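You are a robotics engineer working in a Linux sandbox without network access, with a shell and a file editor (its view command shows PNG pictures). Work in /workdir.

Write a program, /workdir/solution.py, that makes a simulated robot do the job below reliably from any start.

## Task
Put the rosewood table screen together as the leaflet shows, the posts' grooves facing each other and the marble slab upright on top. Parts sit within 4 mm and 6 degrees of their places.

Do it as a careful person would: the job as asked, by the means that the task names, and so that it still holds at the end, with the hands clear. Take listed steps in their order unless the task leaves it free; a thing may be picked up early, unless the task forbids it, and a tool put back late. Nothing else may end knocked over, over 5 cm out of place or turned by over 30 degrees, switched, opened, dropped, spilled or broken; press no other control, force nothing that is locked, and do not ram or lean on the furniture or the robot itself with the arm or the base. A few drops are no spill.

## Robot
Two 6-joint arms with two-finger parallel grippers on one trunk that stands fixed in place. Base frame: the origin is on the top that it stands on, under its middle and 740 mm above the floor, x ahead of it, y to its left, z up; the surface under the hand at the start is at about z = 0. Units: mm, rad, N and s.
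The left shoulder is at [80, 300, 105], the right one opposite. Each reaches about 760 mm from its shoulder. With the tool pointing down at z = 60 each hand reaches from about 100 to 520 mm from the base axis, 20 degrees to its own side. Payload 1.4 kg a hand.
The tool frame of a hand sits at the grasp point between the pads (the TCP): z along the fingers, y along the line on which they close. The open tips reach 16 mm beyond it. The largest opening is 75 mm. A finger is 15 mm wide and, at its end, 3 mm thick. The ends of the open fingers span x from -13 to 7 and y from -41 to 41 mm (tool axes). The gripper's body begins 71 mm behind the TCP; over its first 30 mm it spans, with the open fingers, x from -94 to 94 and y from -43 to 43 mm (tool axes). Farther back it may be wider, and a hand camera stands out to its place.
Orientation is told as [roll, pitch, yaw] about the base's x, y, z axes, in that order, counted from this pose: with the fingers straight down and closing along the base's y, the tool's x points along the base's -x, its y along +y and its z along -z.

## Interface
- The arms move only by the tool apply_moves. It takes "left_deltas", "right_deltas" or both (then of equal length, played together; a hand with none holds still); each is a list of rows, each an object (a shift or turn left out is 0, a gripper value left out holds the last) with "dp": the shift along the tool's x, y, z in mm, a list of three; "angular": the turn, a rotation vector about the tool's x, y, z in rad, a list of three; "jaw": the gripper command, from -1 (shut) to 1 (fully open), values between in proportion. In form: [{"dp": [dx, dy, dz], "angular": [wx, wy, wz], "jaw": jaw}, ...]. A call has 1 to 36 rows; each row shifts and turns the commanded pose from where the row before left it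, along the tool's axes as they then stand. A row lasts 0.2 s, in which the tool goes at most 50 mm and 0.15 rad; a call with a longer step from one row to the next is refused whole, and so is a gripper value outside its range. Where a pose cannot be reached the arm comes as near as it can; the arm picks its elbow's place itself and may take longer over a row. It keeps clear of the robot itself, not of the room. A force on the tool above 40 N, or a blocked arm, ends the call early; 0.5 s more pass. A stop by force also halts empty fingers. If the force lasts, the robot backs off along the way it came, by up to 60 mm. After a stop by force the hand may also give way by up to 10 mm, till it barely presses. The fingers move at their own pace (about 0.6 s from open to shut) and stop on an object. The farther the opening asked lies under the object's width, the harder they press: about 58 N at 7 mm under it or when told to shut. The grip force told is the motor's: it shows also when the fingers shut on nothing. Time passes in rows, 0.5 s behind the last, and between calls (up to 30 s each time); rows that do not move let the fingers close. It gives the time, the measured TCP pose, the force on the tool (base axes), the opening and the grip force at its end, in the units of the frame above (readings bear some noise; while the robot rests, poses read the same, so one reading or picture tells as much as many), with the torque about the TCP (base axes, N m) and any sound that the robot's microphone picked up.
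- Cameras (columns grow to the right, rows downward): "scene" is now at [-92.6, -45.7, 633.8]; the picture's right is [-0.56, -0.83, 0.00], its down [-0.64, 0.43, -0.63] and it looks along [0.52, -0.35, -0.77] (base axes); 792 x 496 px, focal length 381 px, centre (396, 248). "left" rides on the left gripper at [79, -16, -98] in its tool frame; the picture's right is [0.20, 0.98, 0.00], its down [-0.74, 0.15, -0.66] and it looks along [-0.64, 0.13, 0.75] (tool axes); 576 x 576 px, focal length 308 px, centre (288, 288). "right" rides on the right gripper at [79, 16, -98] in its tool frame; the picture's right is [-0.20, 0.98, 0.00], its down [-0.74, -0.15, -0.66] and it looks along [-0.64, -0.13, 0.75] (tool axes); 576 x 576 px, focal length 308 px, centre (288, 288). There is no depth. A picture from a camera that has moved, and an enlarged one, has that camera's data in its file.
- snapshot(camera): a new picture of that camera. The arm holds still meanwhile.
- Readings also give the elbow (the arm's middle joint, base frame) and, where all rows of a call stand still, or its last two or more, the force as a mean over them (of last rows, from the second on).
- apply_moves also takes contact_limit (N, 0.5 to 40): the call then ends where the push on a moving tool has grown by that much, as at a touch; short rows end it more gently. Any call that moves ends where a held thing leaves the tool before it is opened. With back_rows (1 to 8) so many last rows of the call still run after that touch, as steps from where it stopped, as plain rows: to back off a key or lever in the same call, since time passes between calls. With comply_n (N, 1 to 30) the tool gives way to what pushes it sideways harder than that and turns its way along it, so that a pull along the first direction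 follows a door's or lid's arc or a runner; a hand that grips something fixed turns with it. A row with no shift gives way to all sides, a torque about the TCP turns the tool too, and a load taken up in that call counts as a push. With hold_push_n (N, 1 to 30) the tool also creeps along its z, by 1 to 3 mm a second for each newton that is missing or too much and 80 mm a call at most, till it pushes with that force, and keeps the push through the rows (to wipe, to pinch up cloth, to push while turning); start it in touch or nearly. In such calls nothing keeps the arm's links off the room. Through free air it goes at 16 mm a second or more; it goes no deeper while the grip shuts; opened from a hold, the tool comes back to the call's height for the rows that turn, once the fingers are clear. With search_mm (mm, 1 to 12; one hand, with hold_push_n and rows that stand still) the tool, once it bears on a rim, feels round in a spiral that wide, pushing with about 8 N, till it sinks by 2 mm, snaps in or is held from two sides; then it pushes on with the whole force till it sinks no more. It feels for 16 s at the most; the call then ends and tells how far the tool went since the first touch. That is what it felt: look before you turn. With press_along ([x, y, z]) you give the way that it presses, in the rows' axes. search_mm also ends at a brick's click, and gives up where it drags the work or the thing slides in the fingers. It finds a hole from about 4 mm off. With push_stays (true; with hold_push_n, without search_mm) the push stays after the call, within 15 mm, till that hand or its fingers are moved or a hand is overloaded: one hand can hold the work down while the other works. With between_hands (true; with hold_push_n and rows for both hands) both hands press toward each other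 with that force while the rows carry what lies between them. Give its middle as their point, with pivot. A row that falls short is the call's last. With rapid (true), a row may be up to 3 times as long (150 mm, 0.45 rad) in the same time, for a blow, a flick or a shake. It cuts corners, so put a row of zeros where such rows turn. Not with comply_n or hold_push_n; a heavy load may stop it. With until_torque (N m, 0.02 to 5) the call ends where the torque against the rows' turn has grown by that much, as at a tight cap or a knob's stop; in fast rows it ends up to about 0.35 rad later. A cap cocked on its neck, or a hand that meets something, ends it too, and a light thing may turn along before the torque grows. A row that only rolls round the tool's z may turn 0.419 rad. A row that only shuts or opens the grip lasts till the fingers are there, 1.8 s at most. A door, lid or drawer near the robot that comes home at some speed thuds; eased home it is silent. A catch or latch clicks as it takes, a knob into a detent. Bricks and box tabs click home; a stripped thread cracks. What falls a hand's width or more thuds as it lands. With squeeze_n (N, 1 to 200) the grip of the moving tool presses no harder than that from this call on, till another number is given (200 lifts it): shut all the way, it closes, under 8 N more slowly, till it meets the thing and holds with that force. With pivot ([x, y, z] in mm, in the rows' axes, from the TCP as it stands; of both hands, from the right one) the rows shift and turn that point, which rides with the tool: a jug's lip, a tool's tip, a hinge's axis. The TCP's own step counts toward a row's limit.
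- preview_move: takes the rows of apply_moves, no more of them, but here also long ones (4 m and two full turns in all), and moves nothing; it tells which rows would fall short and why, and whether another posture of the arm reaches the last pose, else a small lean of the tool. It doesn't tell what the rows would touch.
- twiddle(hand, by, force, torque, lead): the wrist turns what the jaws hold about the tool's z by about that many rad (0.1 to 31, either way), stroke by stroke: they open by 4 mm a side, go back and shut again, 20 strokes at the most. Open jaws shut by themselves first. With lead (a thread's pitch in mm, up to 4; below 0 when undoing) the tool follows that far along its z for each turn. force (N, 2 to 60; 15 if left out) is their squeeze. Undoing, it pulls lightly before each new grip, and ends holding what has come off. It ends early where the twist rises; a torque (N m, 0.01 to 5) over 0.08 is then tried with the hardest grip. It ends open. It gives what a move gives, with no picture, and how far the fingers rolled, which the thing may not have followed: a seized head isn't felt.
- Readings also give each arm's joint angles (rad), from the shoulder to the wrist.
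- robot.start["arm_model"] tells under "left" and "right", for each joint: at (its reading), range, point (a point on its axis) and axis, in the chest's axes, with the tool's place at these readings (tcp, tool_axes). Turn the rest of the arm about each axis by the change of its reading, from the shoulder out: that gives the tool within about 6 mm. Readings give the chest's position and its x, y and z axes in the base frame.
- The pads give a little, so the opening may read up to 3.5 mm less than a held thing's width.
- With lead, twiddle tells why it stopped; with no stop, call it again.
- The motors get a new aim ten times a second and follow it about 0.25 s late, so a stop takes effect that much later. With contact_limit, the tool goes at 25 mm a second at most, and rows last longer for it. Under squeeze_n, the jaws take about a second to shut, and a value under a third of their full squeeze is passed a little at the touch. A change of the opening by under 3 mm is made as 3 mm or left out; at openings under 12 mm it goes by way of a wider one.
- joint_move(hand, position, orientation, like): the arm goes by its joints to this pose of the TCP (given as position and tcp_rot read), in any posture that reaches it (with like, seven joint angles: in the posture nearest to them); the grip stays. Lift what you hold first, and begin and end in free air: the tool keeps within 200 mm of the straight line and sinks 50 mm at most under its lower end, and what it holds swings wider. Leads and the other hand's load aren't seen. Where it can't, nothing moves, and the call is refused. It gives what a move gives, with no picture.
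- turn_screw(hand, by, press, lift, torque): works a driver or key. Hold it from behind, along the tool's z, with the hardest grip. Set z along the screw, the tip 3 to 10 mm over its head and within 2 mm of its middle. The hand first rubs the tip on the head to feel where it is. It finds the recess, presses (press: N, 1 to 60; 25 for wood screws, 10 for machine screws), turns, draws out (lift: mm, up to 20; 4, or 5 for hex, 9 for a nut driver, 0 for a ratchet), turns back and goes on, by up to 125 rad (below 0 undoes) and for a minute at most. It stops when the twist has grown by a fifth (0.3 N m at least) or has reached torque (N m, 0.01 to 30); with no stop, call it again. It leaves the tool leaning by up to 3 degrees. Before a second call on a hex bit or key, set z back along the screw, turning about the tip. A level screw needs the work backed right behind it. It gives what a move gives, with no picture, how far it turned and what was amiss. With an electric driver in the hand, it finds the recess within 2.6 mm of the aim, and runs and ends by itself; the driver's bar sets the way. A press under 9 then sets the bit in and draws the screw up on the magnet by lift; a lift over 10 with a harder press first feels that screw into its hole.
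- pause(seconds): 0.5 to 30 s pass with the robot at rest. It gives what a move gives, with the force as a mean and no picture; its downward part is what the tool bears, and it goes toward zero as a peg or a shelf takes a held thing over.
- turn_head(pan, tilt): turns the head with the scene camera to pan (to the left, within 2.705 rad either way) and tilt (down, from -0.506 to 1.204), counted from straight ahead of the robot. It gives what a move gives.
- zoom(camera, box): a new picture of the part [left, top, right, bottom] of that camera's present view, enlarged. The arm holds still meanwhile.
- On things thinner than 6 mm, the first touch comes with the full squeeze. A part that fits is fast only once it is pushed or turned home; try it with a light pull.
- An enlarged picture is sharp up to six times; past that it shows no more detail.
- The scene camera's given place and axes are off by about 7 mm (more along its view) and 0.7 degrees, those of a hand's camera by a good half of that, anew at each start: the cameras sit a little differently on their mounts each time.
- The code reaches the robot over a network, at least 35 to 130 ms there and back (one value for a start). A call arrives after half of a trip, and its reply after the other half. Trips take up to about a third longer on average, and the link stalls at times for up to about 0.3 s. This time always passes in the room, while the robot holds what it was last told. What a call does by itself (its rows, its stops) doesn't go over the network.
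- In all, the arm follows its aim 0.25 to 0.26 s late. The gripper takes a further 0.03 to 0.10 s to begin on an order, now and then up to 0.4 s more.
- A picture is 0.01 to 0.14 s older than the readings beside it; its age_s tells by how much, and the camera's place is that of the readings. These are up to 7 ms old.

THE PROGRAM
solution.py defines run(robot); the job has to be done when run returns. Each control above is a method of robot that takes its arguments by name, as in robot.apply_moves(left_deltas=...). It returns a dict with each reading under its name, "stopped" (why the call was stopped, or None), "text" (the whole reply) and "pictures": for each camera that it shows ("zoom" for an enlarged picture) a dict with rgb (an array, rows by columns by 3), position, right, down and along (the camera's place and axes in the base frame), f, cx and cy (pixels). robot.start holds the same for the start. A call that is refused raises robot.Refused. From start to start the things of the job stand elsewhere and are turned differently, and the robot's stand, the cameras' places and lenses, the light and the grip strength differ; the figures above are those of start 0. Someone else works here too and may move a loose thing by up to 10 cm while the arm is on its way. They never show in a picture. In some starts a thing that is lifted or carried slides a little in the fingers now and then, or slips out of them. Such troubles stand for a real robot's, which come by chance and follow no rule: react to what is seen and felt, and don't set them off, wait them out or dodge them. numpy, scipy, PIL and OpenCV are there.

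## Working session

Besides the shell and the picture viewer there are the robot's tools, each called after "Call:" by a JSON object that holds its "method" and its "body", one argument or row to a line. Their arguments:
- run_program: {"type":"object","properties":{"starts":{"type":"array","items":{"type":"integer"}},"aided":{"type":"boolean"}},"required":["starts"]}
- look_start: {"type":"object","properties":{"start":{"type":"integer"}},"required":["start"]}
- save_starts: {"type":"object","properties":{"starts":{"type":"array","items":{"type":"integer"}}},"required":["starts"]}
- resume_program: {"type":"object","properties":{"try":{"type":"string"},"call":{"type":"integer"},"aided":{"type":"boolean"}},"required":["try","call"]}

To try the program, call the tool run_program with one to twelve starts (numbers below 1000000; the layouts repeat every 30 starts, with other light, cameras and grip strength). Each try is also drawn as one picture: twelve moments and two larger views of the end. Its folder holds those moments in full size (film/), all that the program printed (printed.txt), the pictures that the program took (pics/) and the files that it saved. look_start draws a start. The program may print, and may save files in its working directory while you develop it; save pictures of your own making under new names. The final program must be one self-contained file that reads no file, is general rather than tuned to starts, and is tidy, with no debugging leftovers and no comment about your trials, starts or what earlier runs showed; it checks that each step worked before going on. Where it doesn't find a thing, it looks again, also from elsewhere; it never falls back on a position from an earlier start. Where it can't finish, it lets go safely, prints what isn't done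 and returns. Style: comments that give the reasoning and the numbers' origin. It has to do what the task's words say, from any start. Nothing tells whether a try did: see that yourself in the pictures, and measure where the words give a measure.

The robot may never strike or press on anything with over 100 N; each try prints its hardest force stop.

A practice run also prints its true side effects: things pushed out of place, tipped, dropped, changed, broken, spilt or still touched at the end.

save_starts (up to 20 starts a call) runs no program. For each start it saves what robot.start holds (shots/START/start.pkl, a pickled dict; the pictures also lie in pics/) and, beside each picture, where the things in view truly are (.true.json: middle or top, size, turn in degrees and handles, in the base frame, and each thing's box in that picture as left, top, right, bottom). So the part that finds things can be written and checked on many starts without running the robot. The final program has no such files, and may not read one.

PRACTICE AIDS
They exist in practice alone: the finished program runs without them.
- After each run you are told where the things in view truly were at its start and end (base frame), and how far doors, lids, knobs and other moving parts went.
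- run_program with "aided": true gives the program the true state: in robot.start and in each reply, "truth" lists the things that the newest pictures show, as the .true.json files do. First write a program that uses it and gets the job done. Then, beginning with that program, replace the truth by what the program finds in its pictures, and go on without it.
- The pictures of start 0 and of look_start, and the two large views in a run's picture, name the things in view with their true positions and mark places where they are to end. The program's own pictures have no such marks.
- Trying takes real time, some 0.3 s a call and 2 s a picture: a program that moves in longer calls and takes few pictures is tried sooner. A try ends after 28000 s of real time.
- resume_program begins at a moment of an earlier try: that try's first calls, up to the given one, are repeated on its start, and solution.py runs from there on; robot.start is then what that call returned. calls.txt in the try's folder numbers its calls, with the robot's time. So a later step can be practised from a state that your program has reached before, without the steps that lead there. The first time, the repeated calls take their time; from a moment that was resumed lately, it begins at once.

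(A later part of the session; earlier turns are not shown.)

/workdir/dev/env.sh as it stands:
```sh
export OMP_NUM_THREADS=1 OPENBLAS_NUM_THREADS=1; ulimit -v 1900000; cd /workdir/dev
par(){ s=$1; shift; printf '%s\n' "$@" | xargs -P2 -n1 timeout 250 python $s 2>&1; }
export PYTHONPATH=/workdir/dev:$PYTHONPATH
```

Call:
{"method": "run_program", "body": {
  "starts": [160,161,162,163,164,165,166,167,168,169]
}}

```text
start 160: the program ran to its end; ended at 1799 s after 1198 calls; force stops 0; side effects: none; picture: runs/057_start160/film.png
truly, at the start (base frame, mm): screen stand middle [274.0, -70.0, 14.0], turned -143.0 degrees; grooved post middle [154.0, -277.0, 9.0], turned 82.0 degrees; grooved post middle [254.0, -309.0, 9.0], turned 113.0 degrees; carved bracket middle [245.0, 257.0, 46.0], turned 152.0 degrees; carved bracket middle [226.0, 222.0, 46.0], turned 152.0 degrees; carved bracket middle [207.0, 187.0, 46.0], turned 152.0 degrees; carved bracket middle [188.0, 152.0, 46.0], turned 152.0 degrees; carved panel middle [259.0, 182.0, 25.0], turned -118.0 degrees; cross rail middle [15.0, -136.0, 8.0], turned 9.0 degrees; marble slab middle [300.0, 160.0, 89.0], turned -118.0 degrees; small block middle [338.0, 360.0, 11.0], turned -76.0 degrees; small block middle [328.0, 425.0, 11.0], turned 10.0 degrees; small block middle [256.0, 389.0, 11.0], turned -99.0 degrees; slotted holder middle [256.0, 184.0, 11.0], turned -118.0 degrees; leaflet middle [543.0, -117.0, 133.0], turned -84.0 degrees; large cap block middle [363.0, 510.0, 18.0], turned -82.0 degrees
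truly, at the end (base frame, mm): screen stand middle [274.0, -70.0, 14.0], turned -143.0 degrees; grooved post middle [154.0, -277.0, 9.0], turned 82.0 degrees; grooved post middle [254.0, -309.0, 9.0], turned 113.0 degrees; carved bracket middle [226.0, 222.0, 46.0], turned 152.0 degrees; carved bracket middle [207.0, 187.0, 46.0], turned 152.0 degrees; carved bracket middle [188.0, 152.0, 46.0], turned 152.0 degrees; carved panel middle [259.0, 182.0, 25.0], turned -118.0 degrees; cross rail middle [97.0, -69.0, 8.0], turned -120.0 degrees; marble slab middle [300.0, 160.0, 89.0], turned -118.0 degrees; slotted holder middle [256.0, 184.0, 11.0], turned -118.0 degrees
c81 Trouble: the rail is not where it was.
c145 The rail does not go home.
c556 Trouble: the right arm was stopped in row 4 (right hand): the held thing left the tool; the commanded pose is now the measured one.
c1198 Not done: post1, post2, bracket1, bracket2, bracket3, bracket4, panel, rail, slab.
rlr> rlr> rll> rll> rlr> rlr> rlr> rlr> rlr> rlr> rlr> rlr> rlr> rlr> rlr> rlr> rlr> rlr> rlr> rlr> rll> rll> rll> rll> rll> rll> rll> rll> rll> rll> rll> rll> rll> rll> rll> rll> rll> rll> rll> rll> rll> rll> rll> rll> rll>
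end calls 1198 pics 317 real 1899s sim 1798s

start 161: the program ran to its end; ended at 1008 s after 625 calls; force stops 0; side effects: none; picture: runs/057_start161/film.png
truly, at the start (base frame, mm): screen stand middle [231.0, 22.0, 14.0], turned 23.0 degrees; grooved post middle [154.0, -172.0, 9.0], turned 107.0 degrees; grooved post middle [229.0, -203.0, 9.0], turned 95.0 degrees; carved bracket middle [254.0, 298.0, 46.0], turned -167.0 degrees; carved bracket middle [263.0, 259.0, 46.0], turned -167.0 degrees; carved bracket middle [272.0, 220.0, 46.0], turned -167.0 degrees; carved bracket middle [281.0, 181.0, 46.0], turned -167.0 degrees; carved panel middle [314.0, 251.0, 25.0], turned -77.0 degrees; cross rail middle [322.0, -226.0, 8.0], turned -113.0 degrees; marble slab middle [359.0, 261.0, 89.0], turned -77.0 degrees; slotted holder middle [310.0, 250.0, 11.0], turned -77.0 degrees; leaflet middle [507.0, -96.0, 133.0], turned -99.0 degrees; small block middle [338.0, 460.0, 11.0], turned -76.0 degrees; small block middle [188.0, 489.0, 11.0], turned -102.0 degrees; small block middle [256.0, 557.0, 11.0], turned -87.0 degrees; large cap block middle [363.0, 610.0, 18.0], turned -82.0 degrees
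truly, at the end (base frame, mm): screen stand middle [280.0, -6.0, 14.0], turned 1.0 degrees; grooved post middle [201.0, -6.0, 82.0], turned 1.0 degrees; grooved post middle [358.0, -5.0, 82.0], turned -179.0 degrees; carved bracket middle [202.0, -35.0, 53.0], turned -88.0 degrees; carved bracket middle [358.0, -34.0, 53.0], turned -90.0 degrees; carved bracket middle [357.0, 24.0, 53.0], turned 91.0 degrees; carved bracket middle [201.0, 23.0, 53.0], turned 90.0 degrees; carved panel middle [280.0, -6.0, 47.0], turned 1.0 degrees; cross rail middle [278.0, -6.0, 74.0], turned -180.0 degrees; marble slab middle [280.0, -5.0, 164.0], turned -180.0 degrees; small block middle [256.0, 489.0, 11.0], turned -99.0 degrees; small block middle [338.0, 460.0, 11.0], turned -76.0 degrees; small block middle [328.0, 525.0, 11.0], turned 10.0 degrees; small block middle [256.0, 557.0, 11.0], turned -87.0 degrees; slotted holder middle [311.0, 250.0, 11.0], turned -77.0 degrees; large cap block middle [363.0, 610.0, 18.0], turned -82.0 degrees
SHORT 336 ["left hand out of reach, approached as far as the arm can: row 8 (row 8: the arm would meet the robot's body; short by 8.0 mm and 0.0 rad)"]
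SHORT 338 ["left hand out of reach, approached as far as the arm can: row 1 (row 1: the arm would meet the robot's body; short by 4.0 mm and 0.0 rad)"]
SHORT 339 ["left hand out of reach, approached as far as the arm can: row 1 (row 1: the arm would meet the robot's body; short by 19.0 mm and 0.017 rad)"]
c339 Trouble: the left arm is held back.
c494 Trouble: the rail is not where it was.
c625 The screen is put together.
sdr> sdr> p2r p1r p1r*** b1l b1l* b2l b3l> b3r* b4l> b4l> b4r> b4r* pll rlr rlr sbr
end calls 625 pics 178 real 1258s sim 1007s

start 162: the program ran to its end; ended at 917 s after 589 calls; force stops 0; side effects: none; picture: runs/057_start162/film.png
truly, at the start (base frame, mm): screen stand middle [270.0, -301.0, 14.0], turned -59.0 degrees; grooved post middle [91.0, -466.0, 9.0], turned 80.0 degrees; grooved post middle [322.0, -556.0, 9.0], turned 85.0 degrees; carved bracket middle [160.0, 7.0, 46.0], turned 178.0 degrees; carved bracket middle [158.0, -33.0, 46.0], turned 178.0 degrees; carved bracket middle [157.0, -73.0, 46.0], turned 178.0 degrees; carved bracket middle [155.0, -113.0, 46.0], turned 178.0 degrees; carved panel middle [206.0, -55.0, 25.0], turned -92.0 degrees; cross rail middle [415.0, -354.0, 8.0], turned -98.0 degrees; marble slab middle [251.0, -56.0, 89.0], turned -92.0 degrees; large cap block middle [413.0, 260.0, 18.0], turned -82.0 degrees; small block middle [306.0, 275.0, 11.0], turned -6.0 degrees; column plinth middle [328.0, 400.0, 69.0], turned -90.0 degrees; small block middle [378.0, 175.0, 11.0], turned 10.0 degrees; small block middle [306.0, 207.0, 11.0], turned -87.0 degrees; small block middle [238.0, 275.0, 11.0], turned -83.0 degrees
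truly, at the end (base frame, mm): screen stand middle [274.0, -499.0, 14.0], turned -14.0 degrees; grooved post middle [199.0, -479.0, 82.0], turned -15.0 degrees; grooved post middle [350.0, -519.0, 82.0], turned 166.0 degrees; carved bracket middle [192.0, -508.0, 53.0], turned -104.0 degrees; carved bracket middle [357.0, -491.0, 53.0], turned 75.0 degrees; cross rail middle [274.0, -499.0, 74.0], turned -15.0 degrees; marble slab middle [274.0, -499.0, 164.0], turned 165.0 degrees; column plinth middle [328.0, 400.0, 69.0], turned -90.0 degrees; small block middle [306.0, 275.0, 11.0], turned -6.0 degrees; small block middle [238.0, 275.0, 11.0], turned -83.0 degrees; small block middle [306.0, 207.0, 11.0], turned -87.0 degrees; large cap block middle [413.0, 260.0, 18.0], turned -82.0 degrees; small block middle [238.0, 207.0, 11.0], turned 5.0 degrees; small block middle [378.0, 175.0, 11.0], turned 10.0 degrees; small block middle [306.0, 139.0, 11.0], turned -99.0 degrees; small block middle [238.0, 139.0, 11.0], turned -102.0 degrees
c589 The screen is put together.
sdr> sdr> p1r> p1r* sdr> p2r> p2r p2r b2r* b3r b4r b1r> b1r plr rlr sbr
end calls 589 pics 158 real 1115s sim 917s

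start 163: the program ran to its end; ended at 844 s after 538 calls; force stops 0; side effects: none; picture: runs/057_start163/film.png
truly, at the start (base frame, mm): screen stand middle [317.0, -216.0, 14.0], turned 180.0 degrees; grooved post middle [169.0, -403.0, 9.0], turned 62.0 degrees; grooved post middle [257.0, -445.0, 9.0], turned 100.0 degrees; carved bracket middle [210.0, 65.0, 46.0], turned 152.0 degrees; carved bracket middle [191.0, 29.0, 46.0], turned 152.0 degrees; carved bracket middle [172.0, -6.0, 46.0], turned 152.0 degrees; carved bracket middle [153.0, -41.0, 46.0], turned 152.0 degrees; carved panel middle [224.0, -11.0, 25.0], turned -118.0 degrees; cross rail middle [408.0, -417.0, 8.0], turned -69.0 degrees; marble slab middle [264.0, -33.0, 89.0], turned -118.0 degrees; small block middle [378.0, 275.0, 11.0], turned 10.0 degrees; large cap block middle [413.0, 360.0, 18.0], turned -82.0 degrees; small block middle [388.0, 210.0, 11.0], turned -76.0 degrees; small block middle [306.0, 307.0, 11.0], turned -87.0 degrees; small block middle [306.0, 239.0, 11.0], turned -99.0 degrees; small block middle [306.0, 375.0, 11.0], turned -6.0 degrees
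truly, at the end (base frame, mm): screen stand middle [338.0, -303.0, 14.0], turned -150.0 degrees; grooved post middle [406.0, -265.0, 82.0], turned -150.0 degrees; grooved post middle [269.0, -342.0, 82.0], turned 30.0 degrees; carved bracket middle [284.0, -367.0, 53.0], turned -61.0 degrees; carved bracket middle [255.0, -316.0, 53.0], turned 120.0 degrees; carved bracket middle [391.0, -239.0, 53.0], turned 119.0 degrees; carved panel middle [337.0, -303.0, 47.0], turned -150.0 degrees; cross rail middle [337.0, -303.0, 74.0], turned 30.0 degrees; marble slab middle [338.0, -303.0, 164.0], turned -151.0 degrees; small block middle [306.0, 375.0, 11.0], turned -6.0 degrees; small block middle [306.0, 307.0, 11.0], turned -87.0 degrees; small block middle [238.0, 307.0, 11.0], turned 5.0 degrees; column plinth middle [328.0, 500.0, 69.0], turned -90.0 degrees; large cap block middle [413.0, 360.0, 18.0], turned -82.0 degrees; small block middle [306.0, 239.0, 11.0], turned -99.0 degrees; small block middle [238.0, 239.0, 11.0], turned -102.0 degrees
c538 The screen is put together.
sdr> sdr> p2r p2r* p1r p1r* b1r b2r b3r b4r plr rlr sbr
end calls 538 pics 152 real 1067s sim 843s

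start 164: the program ran to its end; ended at 906 s after 592 calls; force stops 0; side effects: none; picture: runs/057_start164/film.png
truly, at the start (base frame, mm): screen stand middle [203.0, -232.0, 14.0], turned -90.0 degrees; grooved post middle [183.0, -470.0, 9.0], turned 58.0 degrees; grooved post middle [319.0, -338.0, 9.0], turned 101.0 degrees; carved bracket middle [158.0, 97.0, 46.0], turned -161.0 degrees; carved bracket middle [171.0, 59.0, 46.0], turned -161.0 degrees; carved bracket middle [185.0, 21.0, 46.0], turned -161.0 degrees; carved bracket middle [198.0, -17.0, 46.0], turned -161.0 degrees; carved panel middle [223.0, 56.0, 25.0], turned -71.0 degrees; cross rail middle [314.0, -165.0, 8.0], turned 95.0 degrees; marble slab middle [267.0, 71.0, 89.0], turned -71.0 degrees; small block middle [378.0, 275.0, 11.0], turned 10.0 degrees; large cap block middle [413.0, 360.0, 18.0], turned -82.0 degrees; small block middle [388.0, 210.0, 11.0], turned -76.0 degrees; small block middle [306.0, 307.0, 11.0], turned -87.0 degrees; small block middle [306.0, 239.0, 11.0], turned -99.0 degrees; small block middle [306.0, 375.0, 11.0], turned -6.0 degrees
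truly, at the end (base frame, mm): screen stand middle [298.0, -201.0, 14.0], turned -14.0 degrees; grooved post middle [222.0, -181.0, 82.0], turned -14.0 degrees; grooved post middle [373.0, -220.0, 82.0], turned 166.0 degrees; carved bracket middle [229.0, -153.0, 53.0], turned 76.0 degrees; carved bracket middle [380.0, -192.0, 53.0], turned 76.0 degrees; carved bracket middle [215.0, -210.0, 53.0], turned -104.0 degrees; carved bracket middle [366.0, -248.0, 53.0], turned -105.0 degrees; cross rail middle [297.0, -200.0, 74.0], turned -14.0 degrees; marble slab middle [298.0, -201.0, 164.0], turned 166.0 degrees; small block middle [306.0, 375.0, 11.0], turned -6.0 degrees; small block middle [238.0, 375.0, 11.0], turned -83.0 degrees; small block middle [306.0, 307.0, 11.0], turned -87.0 degrees; small block middle [238.0, 307.0, 11.0], turned 5.0 degrees; column plinth middle [328.0, 500.0, 69.0], turned -90.0 degrees; large cap block middle [413.0, 360.0, 18.0], turned -82.0 degrees; small block middle [306.0, 239.0, 11.0], turned -99.0 degrees
SHORT 284 ["right hand out of reach, approached as far as the arm can: row 1 (row 1: the arm would meet the robot's body; short by 5.0 mm and 0.0 rad)"]
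c592 The screen is put together.
rlr> rlr> sdr> p1r p2r> p2r p2r b1r b2r*** b4r b3r> b3r plr rlr sbr
end calls 592 pics 173 real 1159s sim 906s

start 165: the program ran to its end; ended at 1221 s after 798 calls; force stops 0; side effects: none; picture: runs/057_start165/film.png
truly, at the start (base frame, mm): screen stand middle [98.0, -145.0, 14.0], turned -15.0 degrees; grooved post middle [172.0, -324.0, 9.0], turned 92.0 degrees; grooved post middle [299.0, -407.0, 9.0], turned 72.0 degrees; carved bracket middle [102.0, 104.0, 46.0], turned -165.0 degrees; carved bracket middle [113.0, 65.0, 46.0], turned -165.0 degrees; carved bracket middle [123.0, 26.0, 46.0], turned -165.0 degrees; carved bracket middle [133.0, -12.0, 46.0], turned -165.0 degrees; carved panel middle [164.0, 58.0, 25.0], turned -75.0 degrees; cross rail middle [300.0, -141.0, 8.0], turned -69.0 degrees; marble slab middle [209.0, 70.0, 89.0], turned -75.0 degrees; small block middle [338.0, 260.0, 11.0], turned -76.0 degrees; small block middle [328.0, 325.0, 11.0], turned 10.0 degrees; large cap block middle [363.0, 410.0, 18.0], turned -82.0 degrees; leaflet middle [538.0, -214.0, 133.0], turned -92.0 degrees; small block middle [256.0, 289.0, 11.0], turned -99.0 degrees; small block middle [256.0, 357.0, 11.0], turned -87.0 degrees
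truly, at the end (base frame, mm): screen stand middle [302.0, -159.0, 14.0], turned -120.0 degrees; grooved post middle [263.0, -226.0, 82.0], turned 60.0 degrees; grooved post middle [342.0, -91.0, 82.0], turned -120.0 degrees; carved bracket middle [316.0, -77.0, 53.0], turned 150.0 degrees; carved bracket middle [238.0, -212.0, 53.0], turned 150.0 degrees; carved panel middle [302.0, -159.0, 47.0], turned -120.0 degrees; cross rail middle [303.0, -158.0, 74.0], turned 60.0 degrees; marble slab middle [303.0, -159.0, 164.0], turned -120.0 degrees; small block middle [256.0, 357.0, 11.0], turned -87.0 degrees; small block middle [256.0, 425.0, 11.0], turned -6.0 degrees; small block middle [328.0, 325.0, 11.0], turned 10.0 degrees; large cap block middle [363.0, 410.0, 18.0], turned -82.0 degrees; small block middle [256.0, 289.0, 11.0], turned -99.0 degrees; small block middle [188.0, 357.0, 11.0], turned 5.0 degrees; small block middle [188.0, 425.0, 11.0], turned -83.0 degrees; small block middle [188.0, 289.0, 11.0], turned -102.0 degrees
c436 Trouble: the right arm finds no free way.
c683 Trouble: the right arm was stopped in row 3 (right hand): the held thing left the tool; the commanded pose is now the measured one.
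c798 The screen is put together.
rlr> rlr> sdr> p1r> p1r* p2r p2r* b1l> b1l> b1r b2l> b2r b4r> b4r> b4r b3l> b3r plr rlr sbr sbr
end calls 798 pics 234 real 1366s sim 1221s

start 166: the program ran to its end; ended at 944 s after 573 calls; force stops 0; side effects: none; picture: runs/057_start166/film.png
truly, at the start (base frame, mm): screen stand middle [229.0, -207.0, 14.0], turned -101.0 degrees; grooved post middle [178.0, -415.0, 9.0], turned 63.0 degrees; grooved post middle [284.0, -418.0, 9.0], turned 114.0 degrees; carved bracket middle [262.0, 73.0, 46.0], turned -147.0 degrees; carved bracket middle [283.0, 39.0, 46.0], turned -147.0 degrees; carved bracket middle [305.0, 5.0, 46.0], turned -147.0 degrees; carved bracket middle [326.0, -28.0, 46.0], turned -147.0 degrees; carved panel middle [334.0, 48.0, 25.0], turned -57.0 degrees; cross rail middle [391.0, -548.0, 8.0], turned -119.0 degrees; marble slab middle [373.0, 73.0, 89.0], turned -57.0 degrees; small block middle [378.0, 275.0, 11.0], turned 10.0 degrees; large cap block middle [413.0, 360.0, 18.0], turned -82.0 degrees; small block middle [388.0, 210.0, 11.0], turned -76.0 degrees; small block middle [306.0, 307.0, 11.0], turned -87.0 degrees; small block middle [306.0, 239.0, 11.0], turned -99.0 degrees; small block middle [306.0, 375.0, 11.0], turned -6.0 degrees
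truly, at the end (base frame, mm): screen stand middle [340.0, -134.0, 14.0], turned 165.0 degrees; grooved post middle [264.0, -113.0, 82.0], turned -15.0 degrees; grooved post middle [415.0, -154.0, 82.0], turned 165.0 degrees; carved bracket middle [272.0, -85.0, 53.0], turned 75.0 degrees; carved bracket middle [257.0, -142.0, 53.0], turned -105.0 degrees; carved bracket middle [407.0, -182.0, 53.0], turned -105.0 degrees; carved bracket middle [422.0, -126.0, 53.0], turned 75.0 degrees; carved panel middle [340.0, -134.0, 47.0], turned 165.0 degrees; cross rail middle [340.0, -134.0, 74.0], turned -15.0 degrees; marble slab middle [339.0, -134.0, 164.0], turned -15.0 degrees; small block middle [306.0, 375.0, 11.0], turned -6.0 degrees; small block middle [238.0, 375.0, 11.0], turned -83.0 degrees; small block middle [306.0, 307.0, 11.0], turned -87.0 degrees; small block middle [238.0, 307.0, 11.0], turned 5.0 degrees; column plinth middle [328.0, 500.0, 69.0], turned -90.0 degrees; large cap block middle [413.0, 360.0, 18.0], turned -82.0 degrees
c573 The screen is put together.
sdr> sdr> p2r* p1r** p1r b2r b3r* b4l b4l* b1r> b1r plr rlr sbl***
end calls 573 pics 165 real 1174s sim 944s

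start 167: the program ran to its end; ended at 1535 s after 1079 calls; force stops 0; side effects: none; picture: runs/057_start167/film.png
truly, at the start (base frame, mm): screen stand middle [252.0, -267.0, 14.0], turned -5.0 degrees; grooved post middle [209.0, -461.0, 9.0], turned 70.0 degrees; grooved post middle [288.0, -456.0, 9.0], turned 91.0 degrees; carved bracket middle [101.0, -17.0, 46.0], turned -156.0 degrees; carved bracket middle [117.0, -54.0, 46.0], turned -156.0 degrees; carved bracket middle [133.0, -90.0, 46.0], turned -156.0 degrees; carved bracket middle [149.0, -127.0, 46.0], turned -156.0 degrees; carved panel middle [169.0, -53.0, 25.0], turned -66.0 degrees; cross rail middle [444.0, -474.0, 8.0], turned -22.0 degrees; marble slab middle [211.0, -34.0, 89.0], turned -66.0 degrees; small block middle [378.0, 275.0, 11.0], turned 10.0 degrees; large cap block middle [413.0, 360.0, 18.0], turned -82.0 degrees; small block middle [388.0, 210.0, 11.0], turned -76.0 degrees; small block middle [306.0, 307.0, 11.0], turned -87.0 degrees; leaflet middle [504.0, -139.0, 133.0], turned -95.0 degrees; small block middle [306.0, 239.0, 11.0], turned -99.0 degrees
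truly, at the end (base frame, mm): screen stand middle [307.0, -378.0, 14.0], turned 17.0 degrees; grooved post middle [232.0, -401.0, 82.0], turned 17.0 degrees; grooved post middle [382.0, -354.0, 82.0], turned -163.0 degrees; carved bracket middle [241.0, -429.0, 53.0], turned -73.0 degrees; carved bracket middle [224.0, -373.0, 53.0], turned 107.0 degrees; carved bracket middle [373.0, -327.0, 53.0], turned 107.0 degrees; carved panel middle [306.0, -378.0, 47.0], turned -163.0 degrees; cross rail middle [308.0, -378.0, 74.0], turned 17.0 degrees; marble slab middle [308.0, -377.0, 164.0], turned -163.0 degrees; small block middle [306.0, 375.0, 11.0], turned -6.0 degrees; small block middle [306.0, 307.0, 11.0], turned -87.0 degrees; small block middle [238.0, 307.0, 11.0], turned 5.0 degrees; large cap block middle [413.0, 360.0, 18.0], turned -82.0 degrees; small block middle [306.0, 239.0, 11.0], turned -99.0 degrees; small block middle [378.0, 275.0, 11.0], turned 10.0 degrees; small block middle [238.0, 239.0, 11.0], turned -102.0 degrees
c202 Trouble: the post2 is not where it was.
c207 Trouble: the post2 is not where it was.
c211 Trouble: the post2 is not where it was.
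c211 Trouble: the post2 can be put nowhere.
c517 Trouble: the post2 is not where it was.
c612 Trouble: the post2 is not where it was.
c1079 The screen is put together.
sdr> sdr> p1r* p2r> sdr> p2r p2r p2r p2r p2r p2r* p2r p2r p2r p2r******** p2r b1r b2r b3r> b3r b4l> b4l> b4r plr rlr sbr
end calls 1079 pics 356 real 1766s sim 1534s

start 168: the program ran to its end; ended at 409 s after 292 calls; force stops 0; side effects: screen post0 is still touched; picture: runs/057_start168/film.png
truly, at the start (base frame, mm): screen stand middle [264.0, -325.0, 14.0], turned -8.0 degrees; grooved post middle [335.0, -556.0, 9.0], turned 95.0 degrees; grooved post middle [263.0, -510.0, 9.0], turned 85.0 degrees; carved bracket middle [151.0, 0.0, 46.0], turned 169.0 degrees; carved bracket middle [143.0, -39.0, 46.0], turned 169.0 degrees; carved bracket middle [135.0, -78.0, 46.0], turned 169.0 degrees; carved bracket middle [127.0, -117.0, 46.0], turned 169.0 degrees; carved panel middle [186.0, -68.0, 25.0], turned -101.0 degrees; cross rail middle [210.0, -508.0, 8.0], turned 96.0 degrees; marble slab middle [231.0, -77.0, 89.0], turned -101.0 degrees; large cap block middle [413.0, 260.0, 18.0], turned -82.0 degrees; small block middle [306.0, 275.0, 11.0], turned -6.0 degrees; column plinth middle [328.0, 400.0, 69.0], turned -90.0 degrees; leaflet middle [542.0, -345.0, 133.0], turned -73.0 degrees; small block middle [378.0, 175.0, 11.0], turned 10.0 degrees; small block middle [306.0, 207.0, 11.0], turned -87.0 degrees
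truly, at the end (base frame, mm): screen stand middle [307.0, -344.0, 109.0], turned -44.0 degrees; grooved post middle [214.0, -315.0, 152.0], turned -127.0 degrees; grooved post middle [327.0, -423.0, 172.0], turned 136.0 degrees; carved bracket middle [151.0, 0.0, 46.0], turned 169.0 degrees; carved bracket middle [143.0, -39.0, 46.0], turned 169.0 degrees; carved bracket middle [135.0, -78.0, 46.0], turned 169.0 degrees; carved bracket middle [127.0, -117.0, 46.0], turned 169.0 degrees; carved panel middle [186.0, -68.0, 25.0], turned -101.0 degrees; cross rail middle [210.0, -508.0, 8.0], turned 96.0 degrees; marble slab middle [231.0, -77.0, 89.0], turned -101.0 degrees; slotted holder middle [182.0, -67.0, 11.0], turned -101.0 degrees; column plinth middle [328.0, 400.0, 69.0], turned -90.0 degrees; small block middle [306.0, 275.0, 11.0], turned -6.0 degrees; small block middle [238.0, 275.0, 11.0], turned -83.0 degrees; leaflet middle [542.0, -345.0, 133.0], turned -73.0 degrees; large cap block middle [413.0, 260.0, 18.0], turned -82.0 degrees
c103 Trouble: the stand is not where it was.
c278 Trouble: a pose is out of reach of the right arm.
c285 Trouble: the right arm finds no free way.
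c292 Trouble: the right arm finds no free way.
c292 Trouble: the post2 can be put nowhere.
solution.py:1287: RuntimeWarning: invalid value encountered in cast
  x = np.clip(points[..., 0] + (0.5 - self.origin[0]), 0, self.size[0] - 1).astype(int)
solution.py:1288: RuntimeWarning: invalid value encountered in cast
  y = np.clip(points[..., 1] + (0.5 - self.origin[1]), 0, self.size[1] - 1).astype(int)
EXC IndexError('index -9223372036854775808 is out of bounds for axis 0 with size 1410')
c292   File "solution.py", line 2468, in set_down
    free = space.clear(apply(space.arm.tool(way), skin), 0.5)
  File "solution.py", line 1289, in clear
    heights = self.relief(margin)[y, x] / 10
              ~~~~~~~~~~~~~~~~~~~^^^^^^

sdr> sdr> sdr> p1r> p1r* p2r> p2r p2r
end calls 292 pics 101 real 630s sim 409s

start 169: the program ran to its end; ended at 890 s after 587 calls; force stops 0; side effects: none; picture: runs/057_start169/film.png
truly, at the start (base frame, mm): screen stand middle [228.0, -339.0, 14.0], turned -103.0 degrees; grooved post middle [220.0, -556.0, 9.0], turned 84.0 degrees; grooved post middle [280.0, -549.0, 9.0], turned 91.0 degrees; carved bracket middle [252.0, -4.0, 46.0], turned 166.0 degrees; carved bracket middle [242.0, -43.0, 46.0], turned 166.0 degrees; carved bracket middle [233.0, -82.0, 46.0], turned 166.0 degrees; carved bracket middle [223.0, -121.0, 46.0], turned 166.0 degrees; carved panel middle [284.0, -74.0, 25.0], turned -104.0 degrees; cross rail middle [323.0, -578.0, 8.0], turned -90.0 degrees; marble slab middle [329.0, -86.0, 89.0], turned -104.0 degrees; large cap block middle [413.0, 260.0, 18.0], turned -82.0 degrees; small block middle [306.0, 275.0, 11.0], turned -6.0 degrees; column plinth middle [328.0, 400.0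, 69.0], turned -90.0 degrees; small block middle [378.0, 175.0, 11.0], turned 10.0 degrees; small block middle [306.0, 207.0, 11.0], turned -87.0 degrees; small block middle [238.0, 275.0, 11.0], turned -83.0 degrees
truly, at the end (base frame, mm): screen stand middle [284.0, -442.0, 14.0], turned 0.0 degrees; grooved post middle [362.0, -442.0, 82.0], turned -180.0 degrees; grooved post middle [205.0, -442.0, 82.0], turned 0.0 degrees; carved bracket middle [361.0, -413.0, 53.0], turned 90.0 degrees; carved bracket middle [205.0, -413.0, 53.0], turned 89.0 degrees; carved panel middle [283.0, -443.0, 47.0], turned 180.0 degrees; cross rail middle [283.0, -443.0, 74.0], turned 0.0 degrees; marble slab middle [283.0, -443.0, 164.0], turned -180.0 degrees; column plinth middle [328.0, 400.0, 69.0], turned -90.0 degrees; small block middle [306.0, 275.0, 11.0], turned -6.0 degrees; small block middle [238.0, 275.0, 11.0], turned -83.0 degrees; large cap block middle [413.0, 260.0, 18.0], turned -82.0 degrees; small block middle [306.0, 207.0, 11.0], turned -87.0 degrees; small block middle [238.0, 207.0, 11.0], turned 5.0 degrees; small block middle [378.0, 175.0, 11.0], turned 10.0 degrees; long green arm middle [243.0, 605.0, 23.0], turned -87.0 degrees
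c539 The slab does not go home.
c587 The screen is put together.
p1r> p1r> sdr> sdr> p1r p2r p2r b1r b2r b3r b4r plr rlr sbr****
end calls 587 pics 175 real 1126s sim 890s
```

View /workdir/runs/057_start160/film.png

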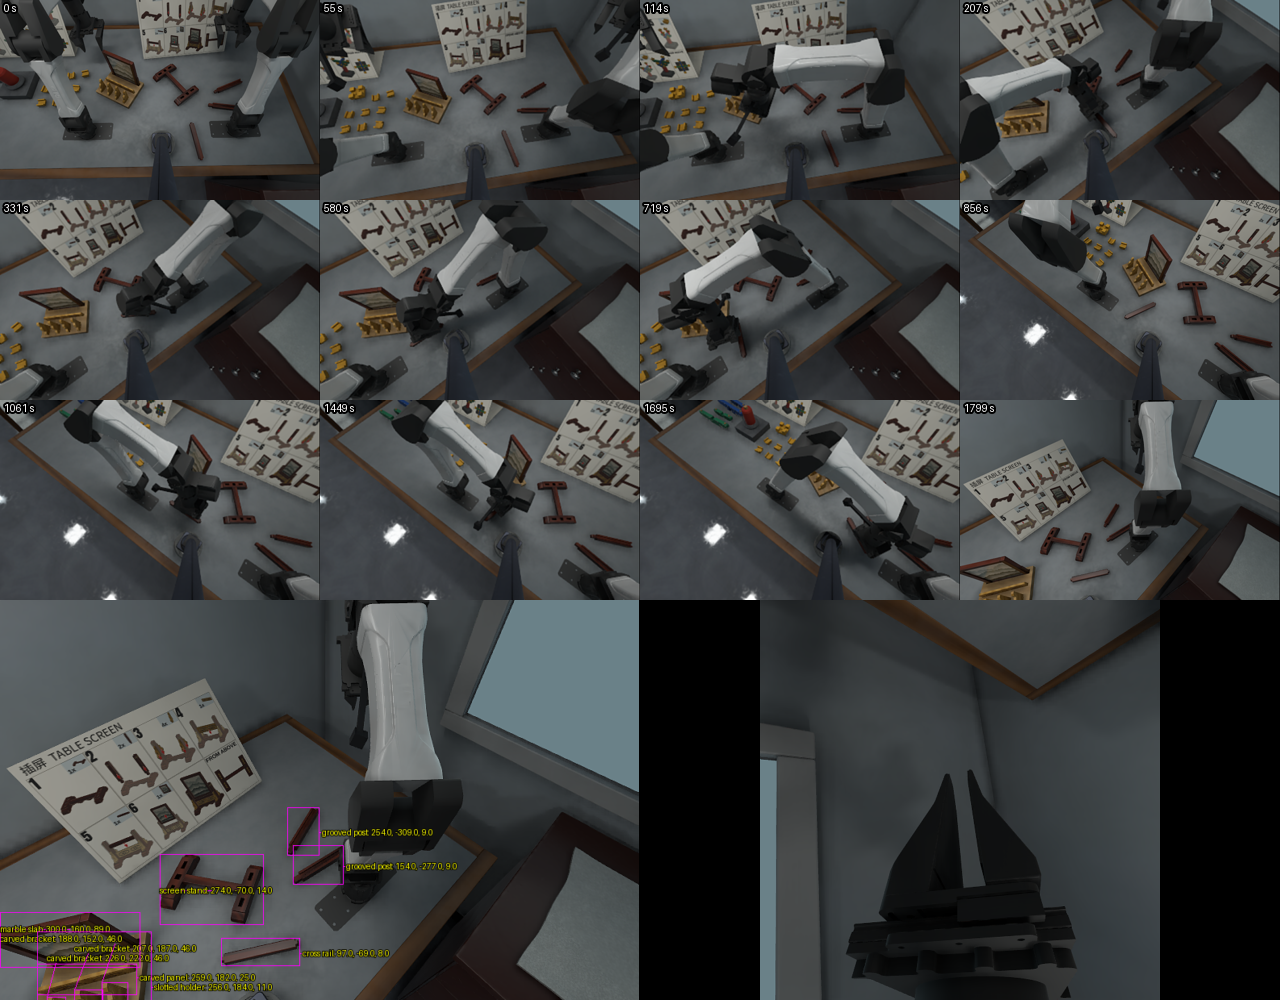

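```bash
cd /workdir/dev; grep -E "plan\(|Trouble|home|  at rail" ../runs/057_start160/log.txt | cut -c1-150 | head -50; ls ../runs | grep -E "start(10|40|70|100|130)$"
```

```text
[50]   at rail [  13.2 -135.8    8. ] rel [  13.2 -135.8    0.     0.     0.     9.7]
[50] ## c50 112s plan(29s) rail:r -> ([100.0, 80.0], 90) tilt 0 drop 0
[74]   at rail [  12.7 -136.5    8. ] rel [  12.7 -136.5   -0.     0.     0.     9.7]
[74] ## c74 189s plan(30s) rail:r -> ([100.0, 80.0], 90) tilt 0 drop 0
[81] ## c81 Trouble: the rail is not where it was.
[101]   at rail [ 50.3 -62.9   8. ] rel [ 50.3 -62.9  -0.   -0.    0.    6.2]
[101] ## c101 262s plan(31s) rail:l -> ([130.0, 110.0], 150) tilt 40 drop 0
[122]   at rail [ 49.1 -65.3   8. ] rel [ 49.1 -65.3   0.   -0.   -0.    5.9]
[122] ## c122 347s plan(39s) rail:l -> ([130.0, 110.0], 150) tilt 40 drop 0
[145] ## c145 The rail does not go home.
[160]   at rail [131.3 105.1   8. ] rel [131.3 105.1   0.    0.   -0.  149.5]
[160] ## c160 418s plan(20s) rail:r -> ([100.0, -70.0], -120) tilt 15 drop 0
[192]   at rail [ 99.4 -69.4   8. ] rel [  99.4  -69.4   -0.    -0.    -0.  -120.2]
[192] ## c192 466s plan(7s) rail:r -> ([100.0, 80.0], -90) tilt 30 drop 0
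[219]   at rail [100.   80.1   8. ] rel [100.   80.1  -0.   -0.   -0.  -89.8]
[219] ## c219 505s plan(8s) rail:r -> ([100.0, 110.0], -15) tilt 40 drop 0
[245]   at rail [ 99.1 109.2   8. ] rel [ 99.1 109.2   0.    0.    0.  -15.6]
[245] ## c245 546s plan(13s) rail:r -> ([100.0, -70.0], -120) tilt 30 drop 0
[270]   at rail [ 99.9 -68.4   8. ] rel [  99.9  -68.4   -0.    -0.    -0.  -120.3]
[270] ## c270 584s plan(7s) rail:r -> ([100.0, 80.0], -90) tilt 30 drop 0
[295]   at rail [99.9 80.1  8. ] rel [ 99.9  80.1   0.    0.    0.  -89.7]
[295] ## c295 618s plan(7s) rail:r -> ([100.0, 110.0], -15) tilt 40 drop 0
[320]   at rail [ 98.5 110.6   8. ] rel [ 98.5 110.6   0.    0.    0.  -15.5]
[320] ## c320 662s plan(14s) rail:r -> ([100.0, -70.0], -120) tilt 30 drop 0
[345]   at rail [100.2 -69.1   8. ] rel [ 100.2  -69.1   -0.    -0.    -0.  -120.2]
[345] ## c345 700s plan(7s) rail:r -> ([100.0, 80.0], -90) tilt 30 drop 0
[369]   at rail [99.8 79.6  8. ] rel [ 99.8  79.6  -0.   -0.   -0.  -90. ]
[369] ## c369 735s plan(7s) rail:r -> ([100.0, 110.0], -15) tilt 40 drop 0
[394]   at rail [ 99.4 108.9   8. ] rel [ 99.4 108.9  -0.    0.    0.  -15.2]
[394] ## c394 773s plan(10s) rail:r -> ([100.0, -70.0], -120) tilt 30 drop 0
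[419]   at rail [ 99.2 -69.9   8. ] rel [  99.2  -69.9   -0.    -0.    -0.  -120.2]
[419] ## c419 807s plan(7s) rail:r -> ([100.0, 80.0], -90) tilt 30 drop 0
[443]   at rail [100.3  79.8   8. ] rel [100.3  79.8  -0.   -0.   -0.  -89.7]
[443] ## c443 838s plan(7s) rail:r -> ([100.0, 110.0], -15) tilt 40 drop 0
[468]   at rail [ 99.7 109.5   8. ] rel [ 99.7 109.5   0.    0.    0.  -15.1]
[468] ## c468 874s plan(10s) rail:r -> ([100.0, -70.0], -120) tilt 30 drop 0
[493]   at rail [ 99.2 -69.2   8. ] rel [  99.2  -69.2   -0.    -0.    -0.  -120. ]
[493] ## c493 907s plan(7s) rail:r -> ([100.0, 80.0], -90) tilt 30 drop 0
[518]   at rail [99.7 79.9  8. ] rel [ 99.7  79.9  -0.   -0.   -0.  -89.7]
[518] ## c518 938s plan(7s) rail:r -> ([100.0, 110.0], -15) tilt 40 drop 0
[543]   at rail [ 99.6 110.3   8. ] rel [ 99.6 110.3   0.    0.    0.  -15.2]
[543] ## c543 972s plan(10s) rail:r -> ([100.0, -70.0], -120) tilt 30 drop 0
[556] ## c556 Trouble: the right arm was stopped in row 4 (right hand): the held thing left the tool; the commanded pose is now the measured one.
[572]   at rail [102.5  98.2   8. ] rel [102.5  98.2  -0.    0.    0.  -27.8]
[572] ## c572 1010s plan(8s) rail:l -> ([100.0, 110.0], -15) tilt 15 drop 0
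[597]   at rail [ 99.8 109.4   8. ] rel [ 99.8 109.4  -0.    0.    0.  -14.7]
[597] ## c597 1051s plan(12s) rail:l -> ([100.0, -70.0], -120) tilt 8 drop 0
[621]   at rail [ 97.5 -70.7   8. ] rel [  97.5  -70.7    0.    -0.    -0.  -120.4]
[621] ## c621 1083s plan(6s) rail:l -> ([100.0, 80.0], -90) tilt 22 drop 0
[645]   at rail [99.8 78.4  8. ] rel [ 99.8  78.4  -0.    0.    0.  -90.2]
026_start40
028_start70
031_start70
032_start70
033_start70
034_start70
036_start70
037_start70
038_start100
040_start130
```

```bash
cd /workdir/dev; . ./env.sh; cat t18.py; cat t5.py; cat off.py | head -60
```

```text
import sys,pickle,time
import core
exec(open('core.py').read(),globals()) if 0 else None
from core import *
import core as C
src=open('dbg.py').read()
i=src.index('def _load'); j=src.index('def _save'); k=src.index('def _restore'); l=src.index('STATE = None')
C._S={}
exec(src[i:j]+src[k:l],C.__dict__)
np.set_printoptions(precision=1,suppress=True,linewidth=200)
def load(f):
    return C._restore(pickle.load(open(f,'rb')),None)
def planner(job):
    st,fi=job.progress(); return Planner(job.room,job.belief.scene(),st,fi,[])
def desc(m):
    if m is None: return None
    h = m.goal @ m.grasp.pose
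    return f"{m.name}:{m.side[0]} -> {m.seat or (m.goal[:3, 3].round().tolist(), round(np.degrees(np.arctan2(m.goal[1, 1], m.goal[0, 1]))))} up {m.goal[2,:3].round(1)} tilt {np.degrees(np.arccos(min(1,-m.hand[2, 2]))):.0f}>{np.degrees(np.arccos(min(1,-h[2, 2]))):.0f} drop {m.drop}"
if __name__=='__main__':
  for f in sys.argv[1:]:
    job=load(f); pl=planner(job)
    print(f, 'panel', pl.scene['panel'][:3,3], pl.scene['panel'][2,:3], 'stand', pl.scene['stand'][:3,3], np.degrees(np.arctan2(pl.scene['stand'][1,0],pl.scene['stand'][0,0])), 'holder', pl.scene['holder'][:3,3])
    pk=pl.picks('panel'); print(' picks', {k:round(float(v[0]),1) for k,v in pk.items()})
    print(' ways', [k for k in pk if pl.ways_out('panel',k)])
    options,worth=pl.options_for('panel',list(pl.standing)); print(' worth',{k:round(float(v),1) for k,v in worth.items()})
    print(' table keys', [k for k in pl.table_keys('panel') if k[0]=='right'])
    t=time.time(); print(' move', desc(pl.next_move(False)), time.time()-t)
import time,sys
from core import *
import k0,pickle;from lay import *
def world(s,seed=0):
    r=pickle.load(open(f'/workdir/shots/{s}/start.pkl','rb'));P=poses(s)
    if 'post2' not in P: P['post2']=shift(280,-430,0)@turn(Z,1.5)@RESTS['post'][0]
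    if 'leaflet1' not in P:
        c=P['stand'][:2,3];P['leaflet1']=shift({19:385,7:500,16:480,12:450,22:440}.get(s,470),c[1])@turn(Z,-np.pi/2)
    q={h:NOMINAL[h].joints(k0.read(r,h)) for h in SIDES};parked={h:np.r_[q[h][0],PARKED[1:]] for h in SIDES}
    reach=np.vstack([apply(T,b.corners) for h in SIDES for qq in (q[h],parked[h]) for b,T in NOMINAL[h].bodies(qq,75)])
    room=Room(Belief(),parked,reach);room.widen(P)
    for h in SIDES: room.parked[h]=room.farther_out(h)
    return P,room
def desc(m):
    g=m.grasp.pose;h=m.goal@g;return f"{m.name}:{m.side[0]}"+(f">({m.goal[0,3]:.0f},{m.goal[1,3]:.0f},{np.degrees(np.arctan2(m.goal[1,0],m.goal[0,0])):.0f})" if not m.seat else '')+f"t{np.degrees(np.arccos(min(1,-h[2,2]))):.0f}"+(f"d{m.drop}" if m.drop else '')
def play(s,stop=99):
    P,room=world(s);standing={};filled=set();out=[];t=time.time();n=0
    for it in range(22):
        if len(filled)==9: break
        pl=Planner(room,P,standing,filled,[])
        if it==stop: return pl
        m=pl.next_move(n<4)
        if m is None: out.append(f'STUCK{it}');break
        out.append(desc(m))
        if m.name=='stand': P=pl.moved('stand',m.goal).scene;n+=1
        else:
            P={**P,m.name:m.goal}
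            if m.seat:
                standing[m.seat]=m.name;L=inverse(P['stand'])@m.goal
                if min(gap(L,SEATS[m.seat]@y)[1] for y in SYMMETRIES[kind_of(m.name)])<.1: filled.add(m.seat)
    import resource;print(s,'%.0fs %dMB'%(time.time()-t,resource.getrusage(0).ru_maxrss/1e3),len(out),' '.join(out).replace('bracket','b').replace('post','p').replace('stand','S'),flush=True)
    return pl
if __name__=='__main__':
  for s in map(int,sys.argv[1:]): play(s)
import os,pickle,glob,json,sys
os.chdir('/tmp')
exec(open('/workdir/dev/core.py').read()+open('/workdir/dev/dbg.py').read())
os.chdir('/workdir/dev')
from rp import pic
pr=_print; overlay=_overlay
from u import sheet
def state(run,c):
    d=glob.glob(f'/workdir/runs/0*{run}')[0]
    return d,_restore(pickle.load(open(f'{d}/state_{c}.pkl','rb')),None)
def show(idx=None,cols=4): sheet([cv2.imdecode(o,1)[...,::-1] for o in (_OV if idx is None else [_OV[i] for i in idx])],'/tmp/a.png',cols=cols)
def picture(d,call):
    calls=[int(l.split()[0]) for l in open(d+'/calls.txt') if l.split()[0].isdigit() and l.split()[-1] in ('zoom','snapshot')]
    files=[f for f in sorted(glob.glob(d+'/pics/*.png'),key=lambda f:int(os.path.basename(f).split('_')[0])) if not os.path.basename(f).startswith('000')]
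    assert len(calls)==len(files),(len(calls),len(files))
    return pic(files[calls.index(call)])
```

View /workdir/runs/057_start168/film.png

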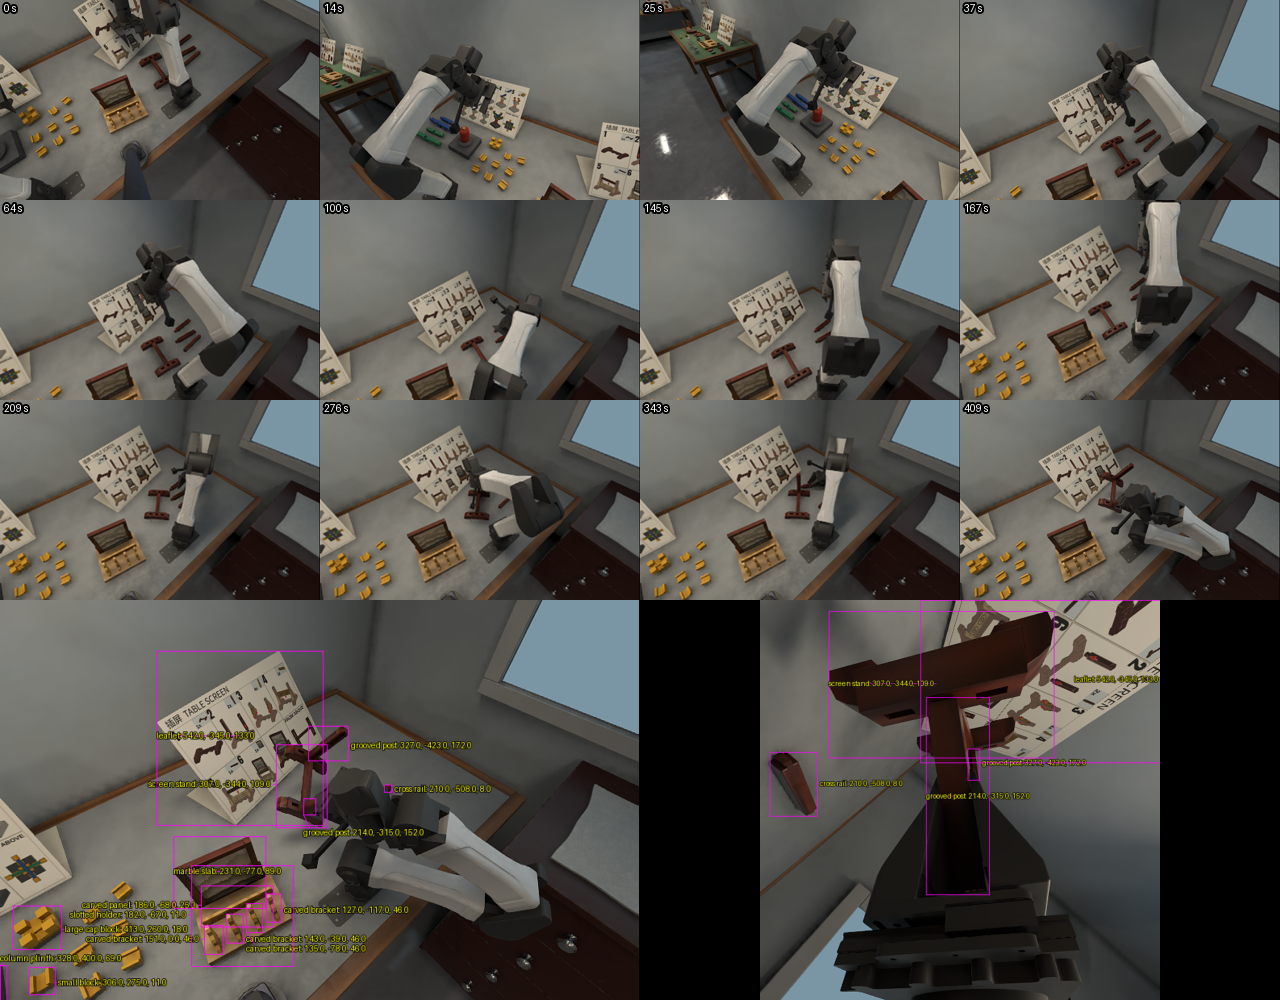

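```bash
cd /workdir/dev; ./lg 57_start168 235 300 | cut -c1-150; grep -E "plan\(|  at (post|stand)" ../runs/057_start168/log.txt | tail -8| cut -c1-150
```

```text
[238] fit 98 c238 r post2 True 0.54/0.54 sh0.84 f 573 [-0.1 -0.1 0. -0.1 0. -0. ]
[239] line to [345.5 -508.3 46.7] miss [1.2 0.8 0.6] F [0.5 0. 0.9] w 36.3
[240] fit 99 c240 r post2 True 0.52/0.51 sh0.79 f 522 [-0.1 -0. 0.2 -0. 0. -0. ]
[241] line to [345.5 -508.4 36.7] miss [0.8 0.9 0.4] F [0.7 -0.3 1.1] w 36.3
[242] line to [345.5 -508.4 36.7] miss [0.4 -0.2 1. ] F [0. 0.5 1.3] w 36.3
[242] settled [0.4 -0.2 1. ] rot [0.1 -0.1 0.2] F [0. 0.5 1.3]
[243] line to [345.5 -508.4 24.7] miss [0.4 1.3 -0.8] F [1.4 -1.1 0.9] w 36.3
[244] jaw 0.0 -> 19.2
[245] line to [344.5 -508.8 50.1] miss [-0.2 -0.5 -0.1] F [0.6 -0.6 -1.1] w 19.2
[246] line to [344.5 -508.8 58.1] miss [-0.8 1. -2.4] F [3.2 -4.5 -1. ] w 19.2
[247] fit 100 c247 r post2 True 0.56/0.59/0.59 sh0.52 f 448 [-0.4 0.2 0.7 0.5 0.3 0.2]
[251] fit 101 c251 r post2 True 0.50/0.50/0.50 sh0.52 f 357 [0.1 0. 0.2 -0. -0.2 -0. ]
[251] fit 102 c251 r stand True 0.70/0.72 sh0.49 f 357 [-2.4 -0.2 0.5 0.1 0.6 1. ]
[252] line to [214.4 -318.5 100.9] miss [0.8 0.4 0.6] F [-0.6 0.1 2. ] w 19.2
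[253] fit 103 c253 r post2 True 0.45/0.47/0.48 sh0.52 f 360 [0.1 0. 0. 0. -0.2 0. ]
[253] fit 104 c253 r stand True 0.66/0.69 sh0.49 f 360 [-1.5 1.5 -0.1 0.1 0.1 -0.1]
[254] line to [214.3 -319.7 94.8] miss [0.1 0.2 0.6] F [-0.1 -0.3 0.8] w 19.2
[254] settled [0.2 0.4 0.6] rot [-0. -0.2 0.1] F [-0.1 -0.3 0.8]
[255] fit 105 c255 s post2 True 0.59/0.64/0.66 sh0.14 f 1363 [1.1 0.3 0.3 0. 0.1 0.2]
[255] fit 106 c255 s stand True 0.74/0.74 sh0.34 f 1363 [0.2 -0. -0.2 -0. -0. 0.2]
[256] fit 107 c256 r post2 True 0.43/0.43/0.44 sh0.52 f 360 [-0. -0. -0.1 -0. -0. 0. ]
[256] fit 108 c256 r stand True 0.68/0.67 sh0.54 f 360 [0.8 -0.2 -0. 0. -0.1 -0.1]
[257] line to [214.3 -319.1 94.6] miss [-0.1 -0.1 0.2] F [0.4 0.1 0.7] w 19.2
[257] settled [0. -0.2 0.2] rot [0.2 -0.1 0.1] F [0.4 0.1 0.7]
[258] line to [214.3 -319.1 81.1] miss [-0.2 1.1 -0. ] F [-0.2 -1.1 0.1] w 19.2
[259] line to [214.3 -319.1 73.6] miss [0.3 0.6 -0.2] F [-0.9 -0.3 0. ] w 19.2
[260] line to [214.3 -319.1 66.1] miss [-0.6 0.5 -2.6] F [-1.9 -2.2 3.6] w 19.2
[261] line to [214.9 -319.7 68.7] miss [0.7 0.4 -0.2] F [1.5 1.9 -0.5] w 19.2
[262] jaw 36 -> 36.3
[263] line to [222.7 -311.7 85.4] miss [0.7 -0.4 1.2] F [-1.6 -0.3 -1.2] w 36.3
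[264] line to [261.5 -272.1 168.6] miss [0.8 -0.6 1. ] F [-1.1 -0.6 -2.4] w 36.3
[265] fit 109 c265 r stand None 0.55/0.72 sh0.08 f 442 [1.3 -1. 0.2 -0.1 -0.1 -0. ]
[265] fit 110 c265 r post2 True 0.56/0.57/0.59/0.57 sh0.37 f 442 [-0.5 -0.6 0.4 0.3 -0.2 0. ]
[266] fit 111 c266 s stand True 0.63/0.64 sh0.41 f 1368 [-0.6 0.3 -0. -0. -0. 0. ]
[266] ## c266 596s plan(0s) post2:r -> post1 tilt 48 drop 0
[267] jaw 34 -> 33.3
[271] fit 112 c271 r stand True 0.68/0.69 sh0.44 f 446 [-0.6 -1. 0.3 -0.2 0.2 0.1]
[271] fit 113 c271 r post2 True 0.70/0.73/0.71/0.73 sh0.59 f 446 [-0. -0. -0.3 -0. 0. 0.2]
[272] line to [222.4 -306. 102.8] miss [-0.5 -1.1 -1.9] F [-0.9 0.6 1. ] w 33.3
[273] fit 114 c273 r stand True 0.73/0.73 sh0.61 f 397 [-0.7 -0.4 0.1 -0.2 0. -0.2]
[273] fit 115 c273 r post2 True 0.69/0.79/0.73/0.79 sh0.69 f 397 [-0. 0. -0. -0. 0. 0.]
[274] line to [222.7 -306.2 92.8] miss [-0.1 1.3 -0.9] F [-0.2 1.5 2.1] w 33.3
[275] line to [222.7 -306.2 92.8] miss [0.1 -1.5 0.7] F [-0.4 -0.7 1.8] w 33.3
[276] line to [222.7 -306.2 92.8] miss [-0.5 0.9 -0.8] F [1. 0.3 0.7] w 33.3
[276] settled [-0.5 0.9 -0.8] rot [-0.3 0. -0.4] F [1. 0.3 0.7]
[277] line to [222.7 -306.2 80.8] miss [-0.1 0.1 0.2] F [0.3 -0.7 0.9] w 33.3
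[278] jaw 0.0 -> 17.2
[278] ## c278 Trouble: a pose is out of reach of the right arm.
[285] ## c285 Trouble: the right arm finds no free way.
[292] ## c292 Trouble: the right arm finds no free way.
[292] ## c292 Trouble: the post2 can be put nowhere.
[292] ## EXC IndexError('index -9223372036854775808 is out of bounds for axis 0 with size 1410')
[292] Traceback (most recent call last):
[292] ## c292 File "solution.py", line 2468, in set_down
[292] ## sdr> sdr> sdr> p1r> p1r* p2r> p2r p2r
[292] ## end calls 292 pics 101 real 630s sim 409s
[233]   at post1 [ 337.  -415.7   80.4] rel [-78.   -0.   27.2  -0.   -0.   -0. ]
[233]   at post2 [ 339.2 -519.2    9. ] rel [ 365.8 -472.8    9.    46.9  -80.9   46.9]
[233]   at stand [ 281.  -360.9   13.9] rel [ 280.9 -360.9    0.1    0.3   -0.   135.6]
[233] ## c233 551s plan(0s) post2:r -> post1 tilt 55 drop 0
[266]   at post1 [ 337.8 -416.3   80.4] rel [-78.   -0.1  27.2  -0.   -0.   -0. ]
[266]   at post2 [ 224.7 -308.1   81.8] rel [78.1 -0.  28.   0.5  0.1 90. ]
[266]   at stand [ 281.1 -362.3   13.8] rel [ 281.  -362.3   -0.     0.3   -0.   136.4]
[266] ## c266 596s plan(0s) post2:r -> post1 tilt 48 drop 0
```

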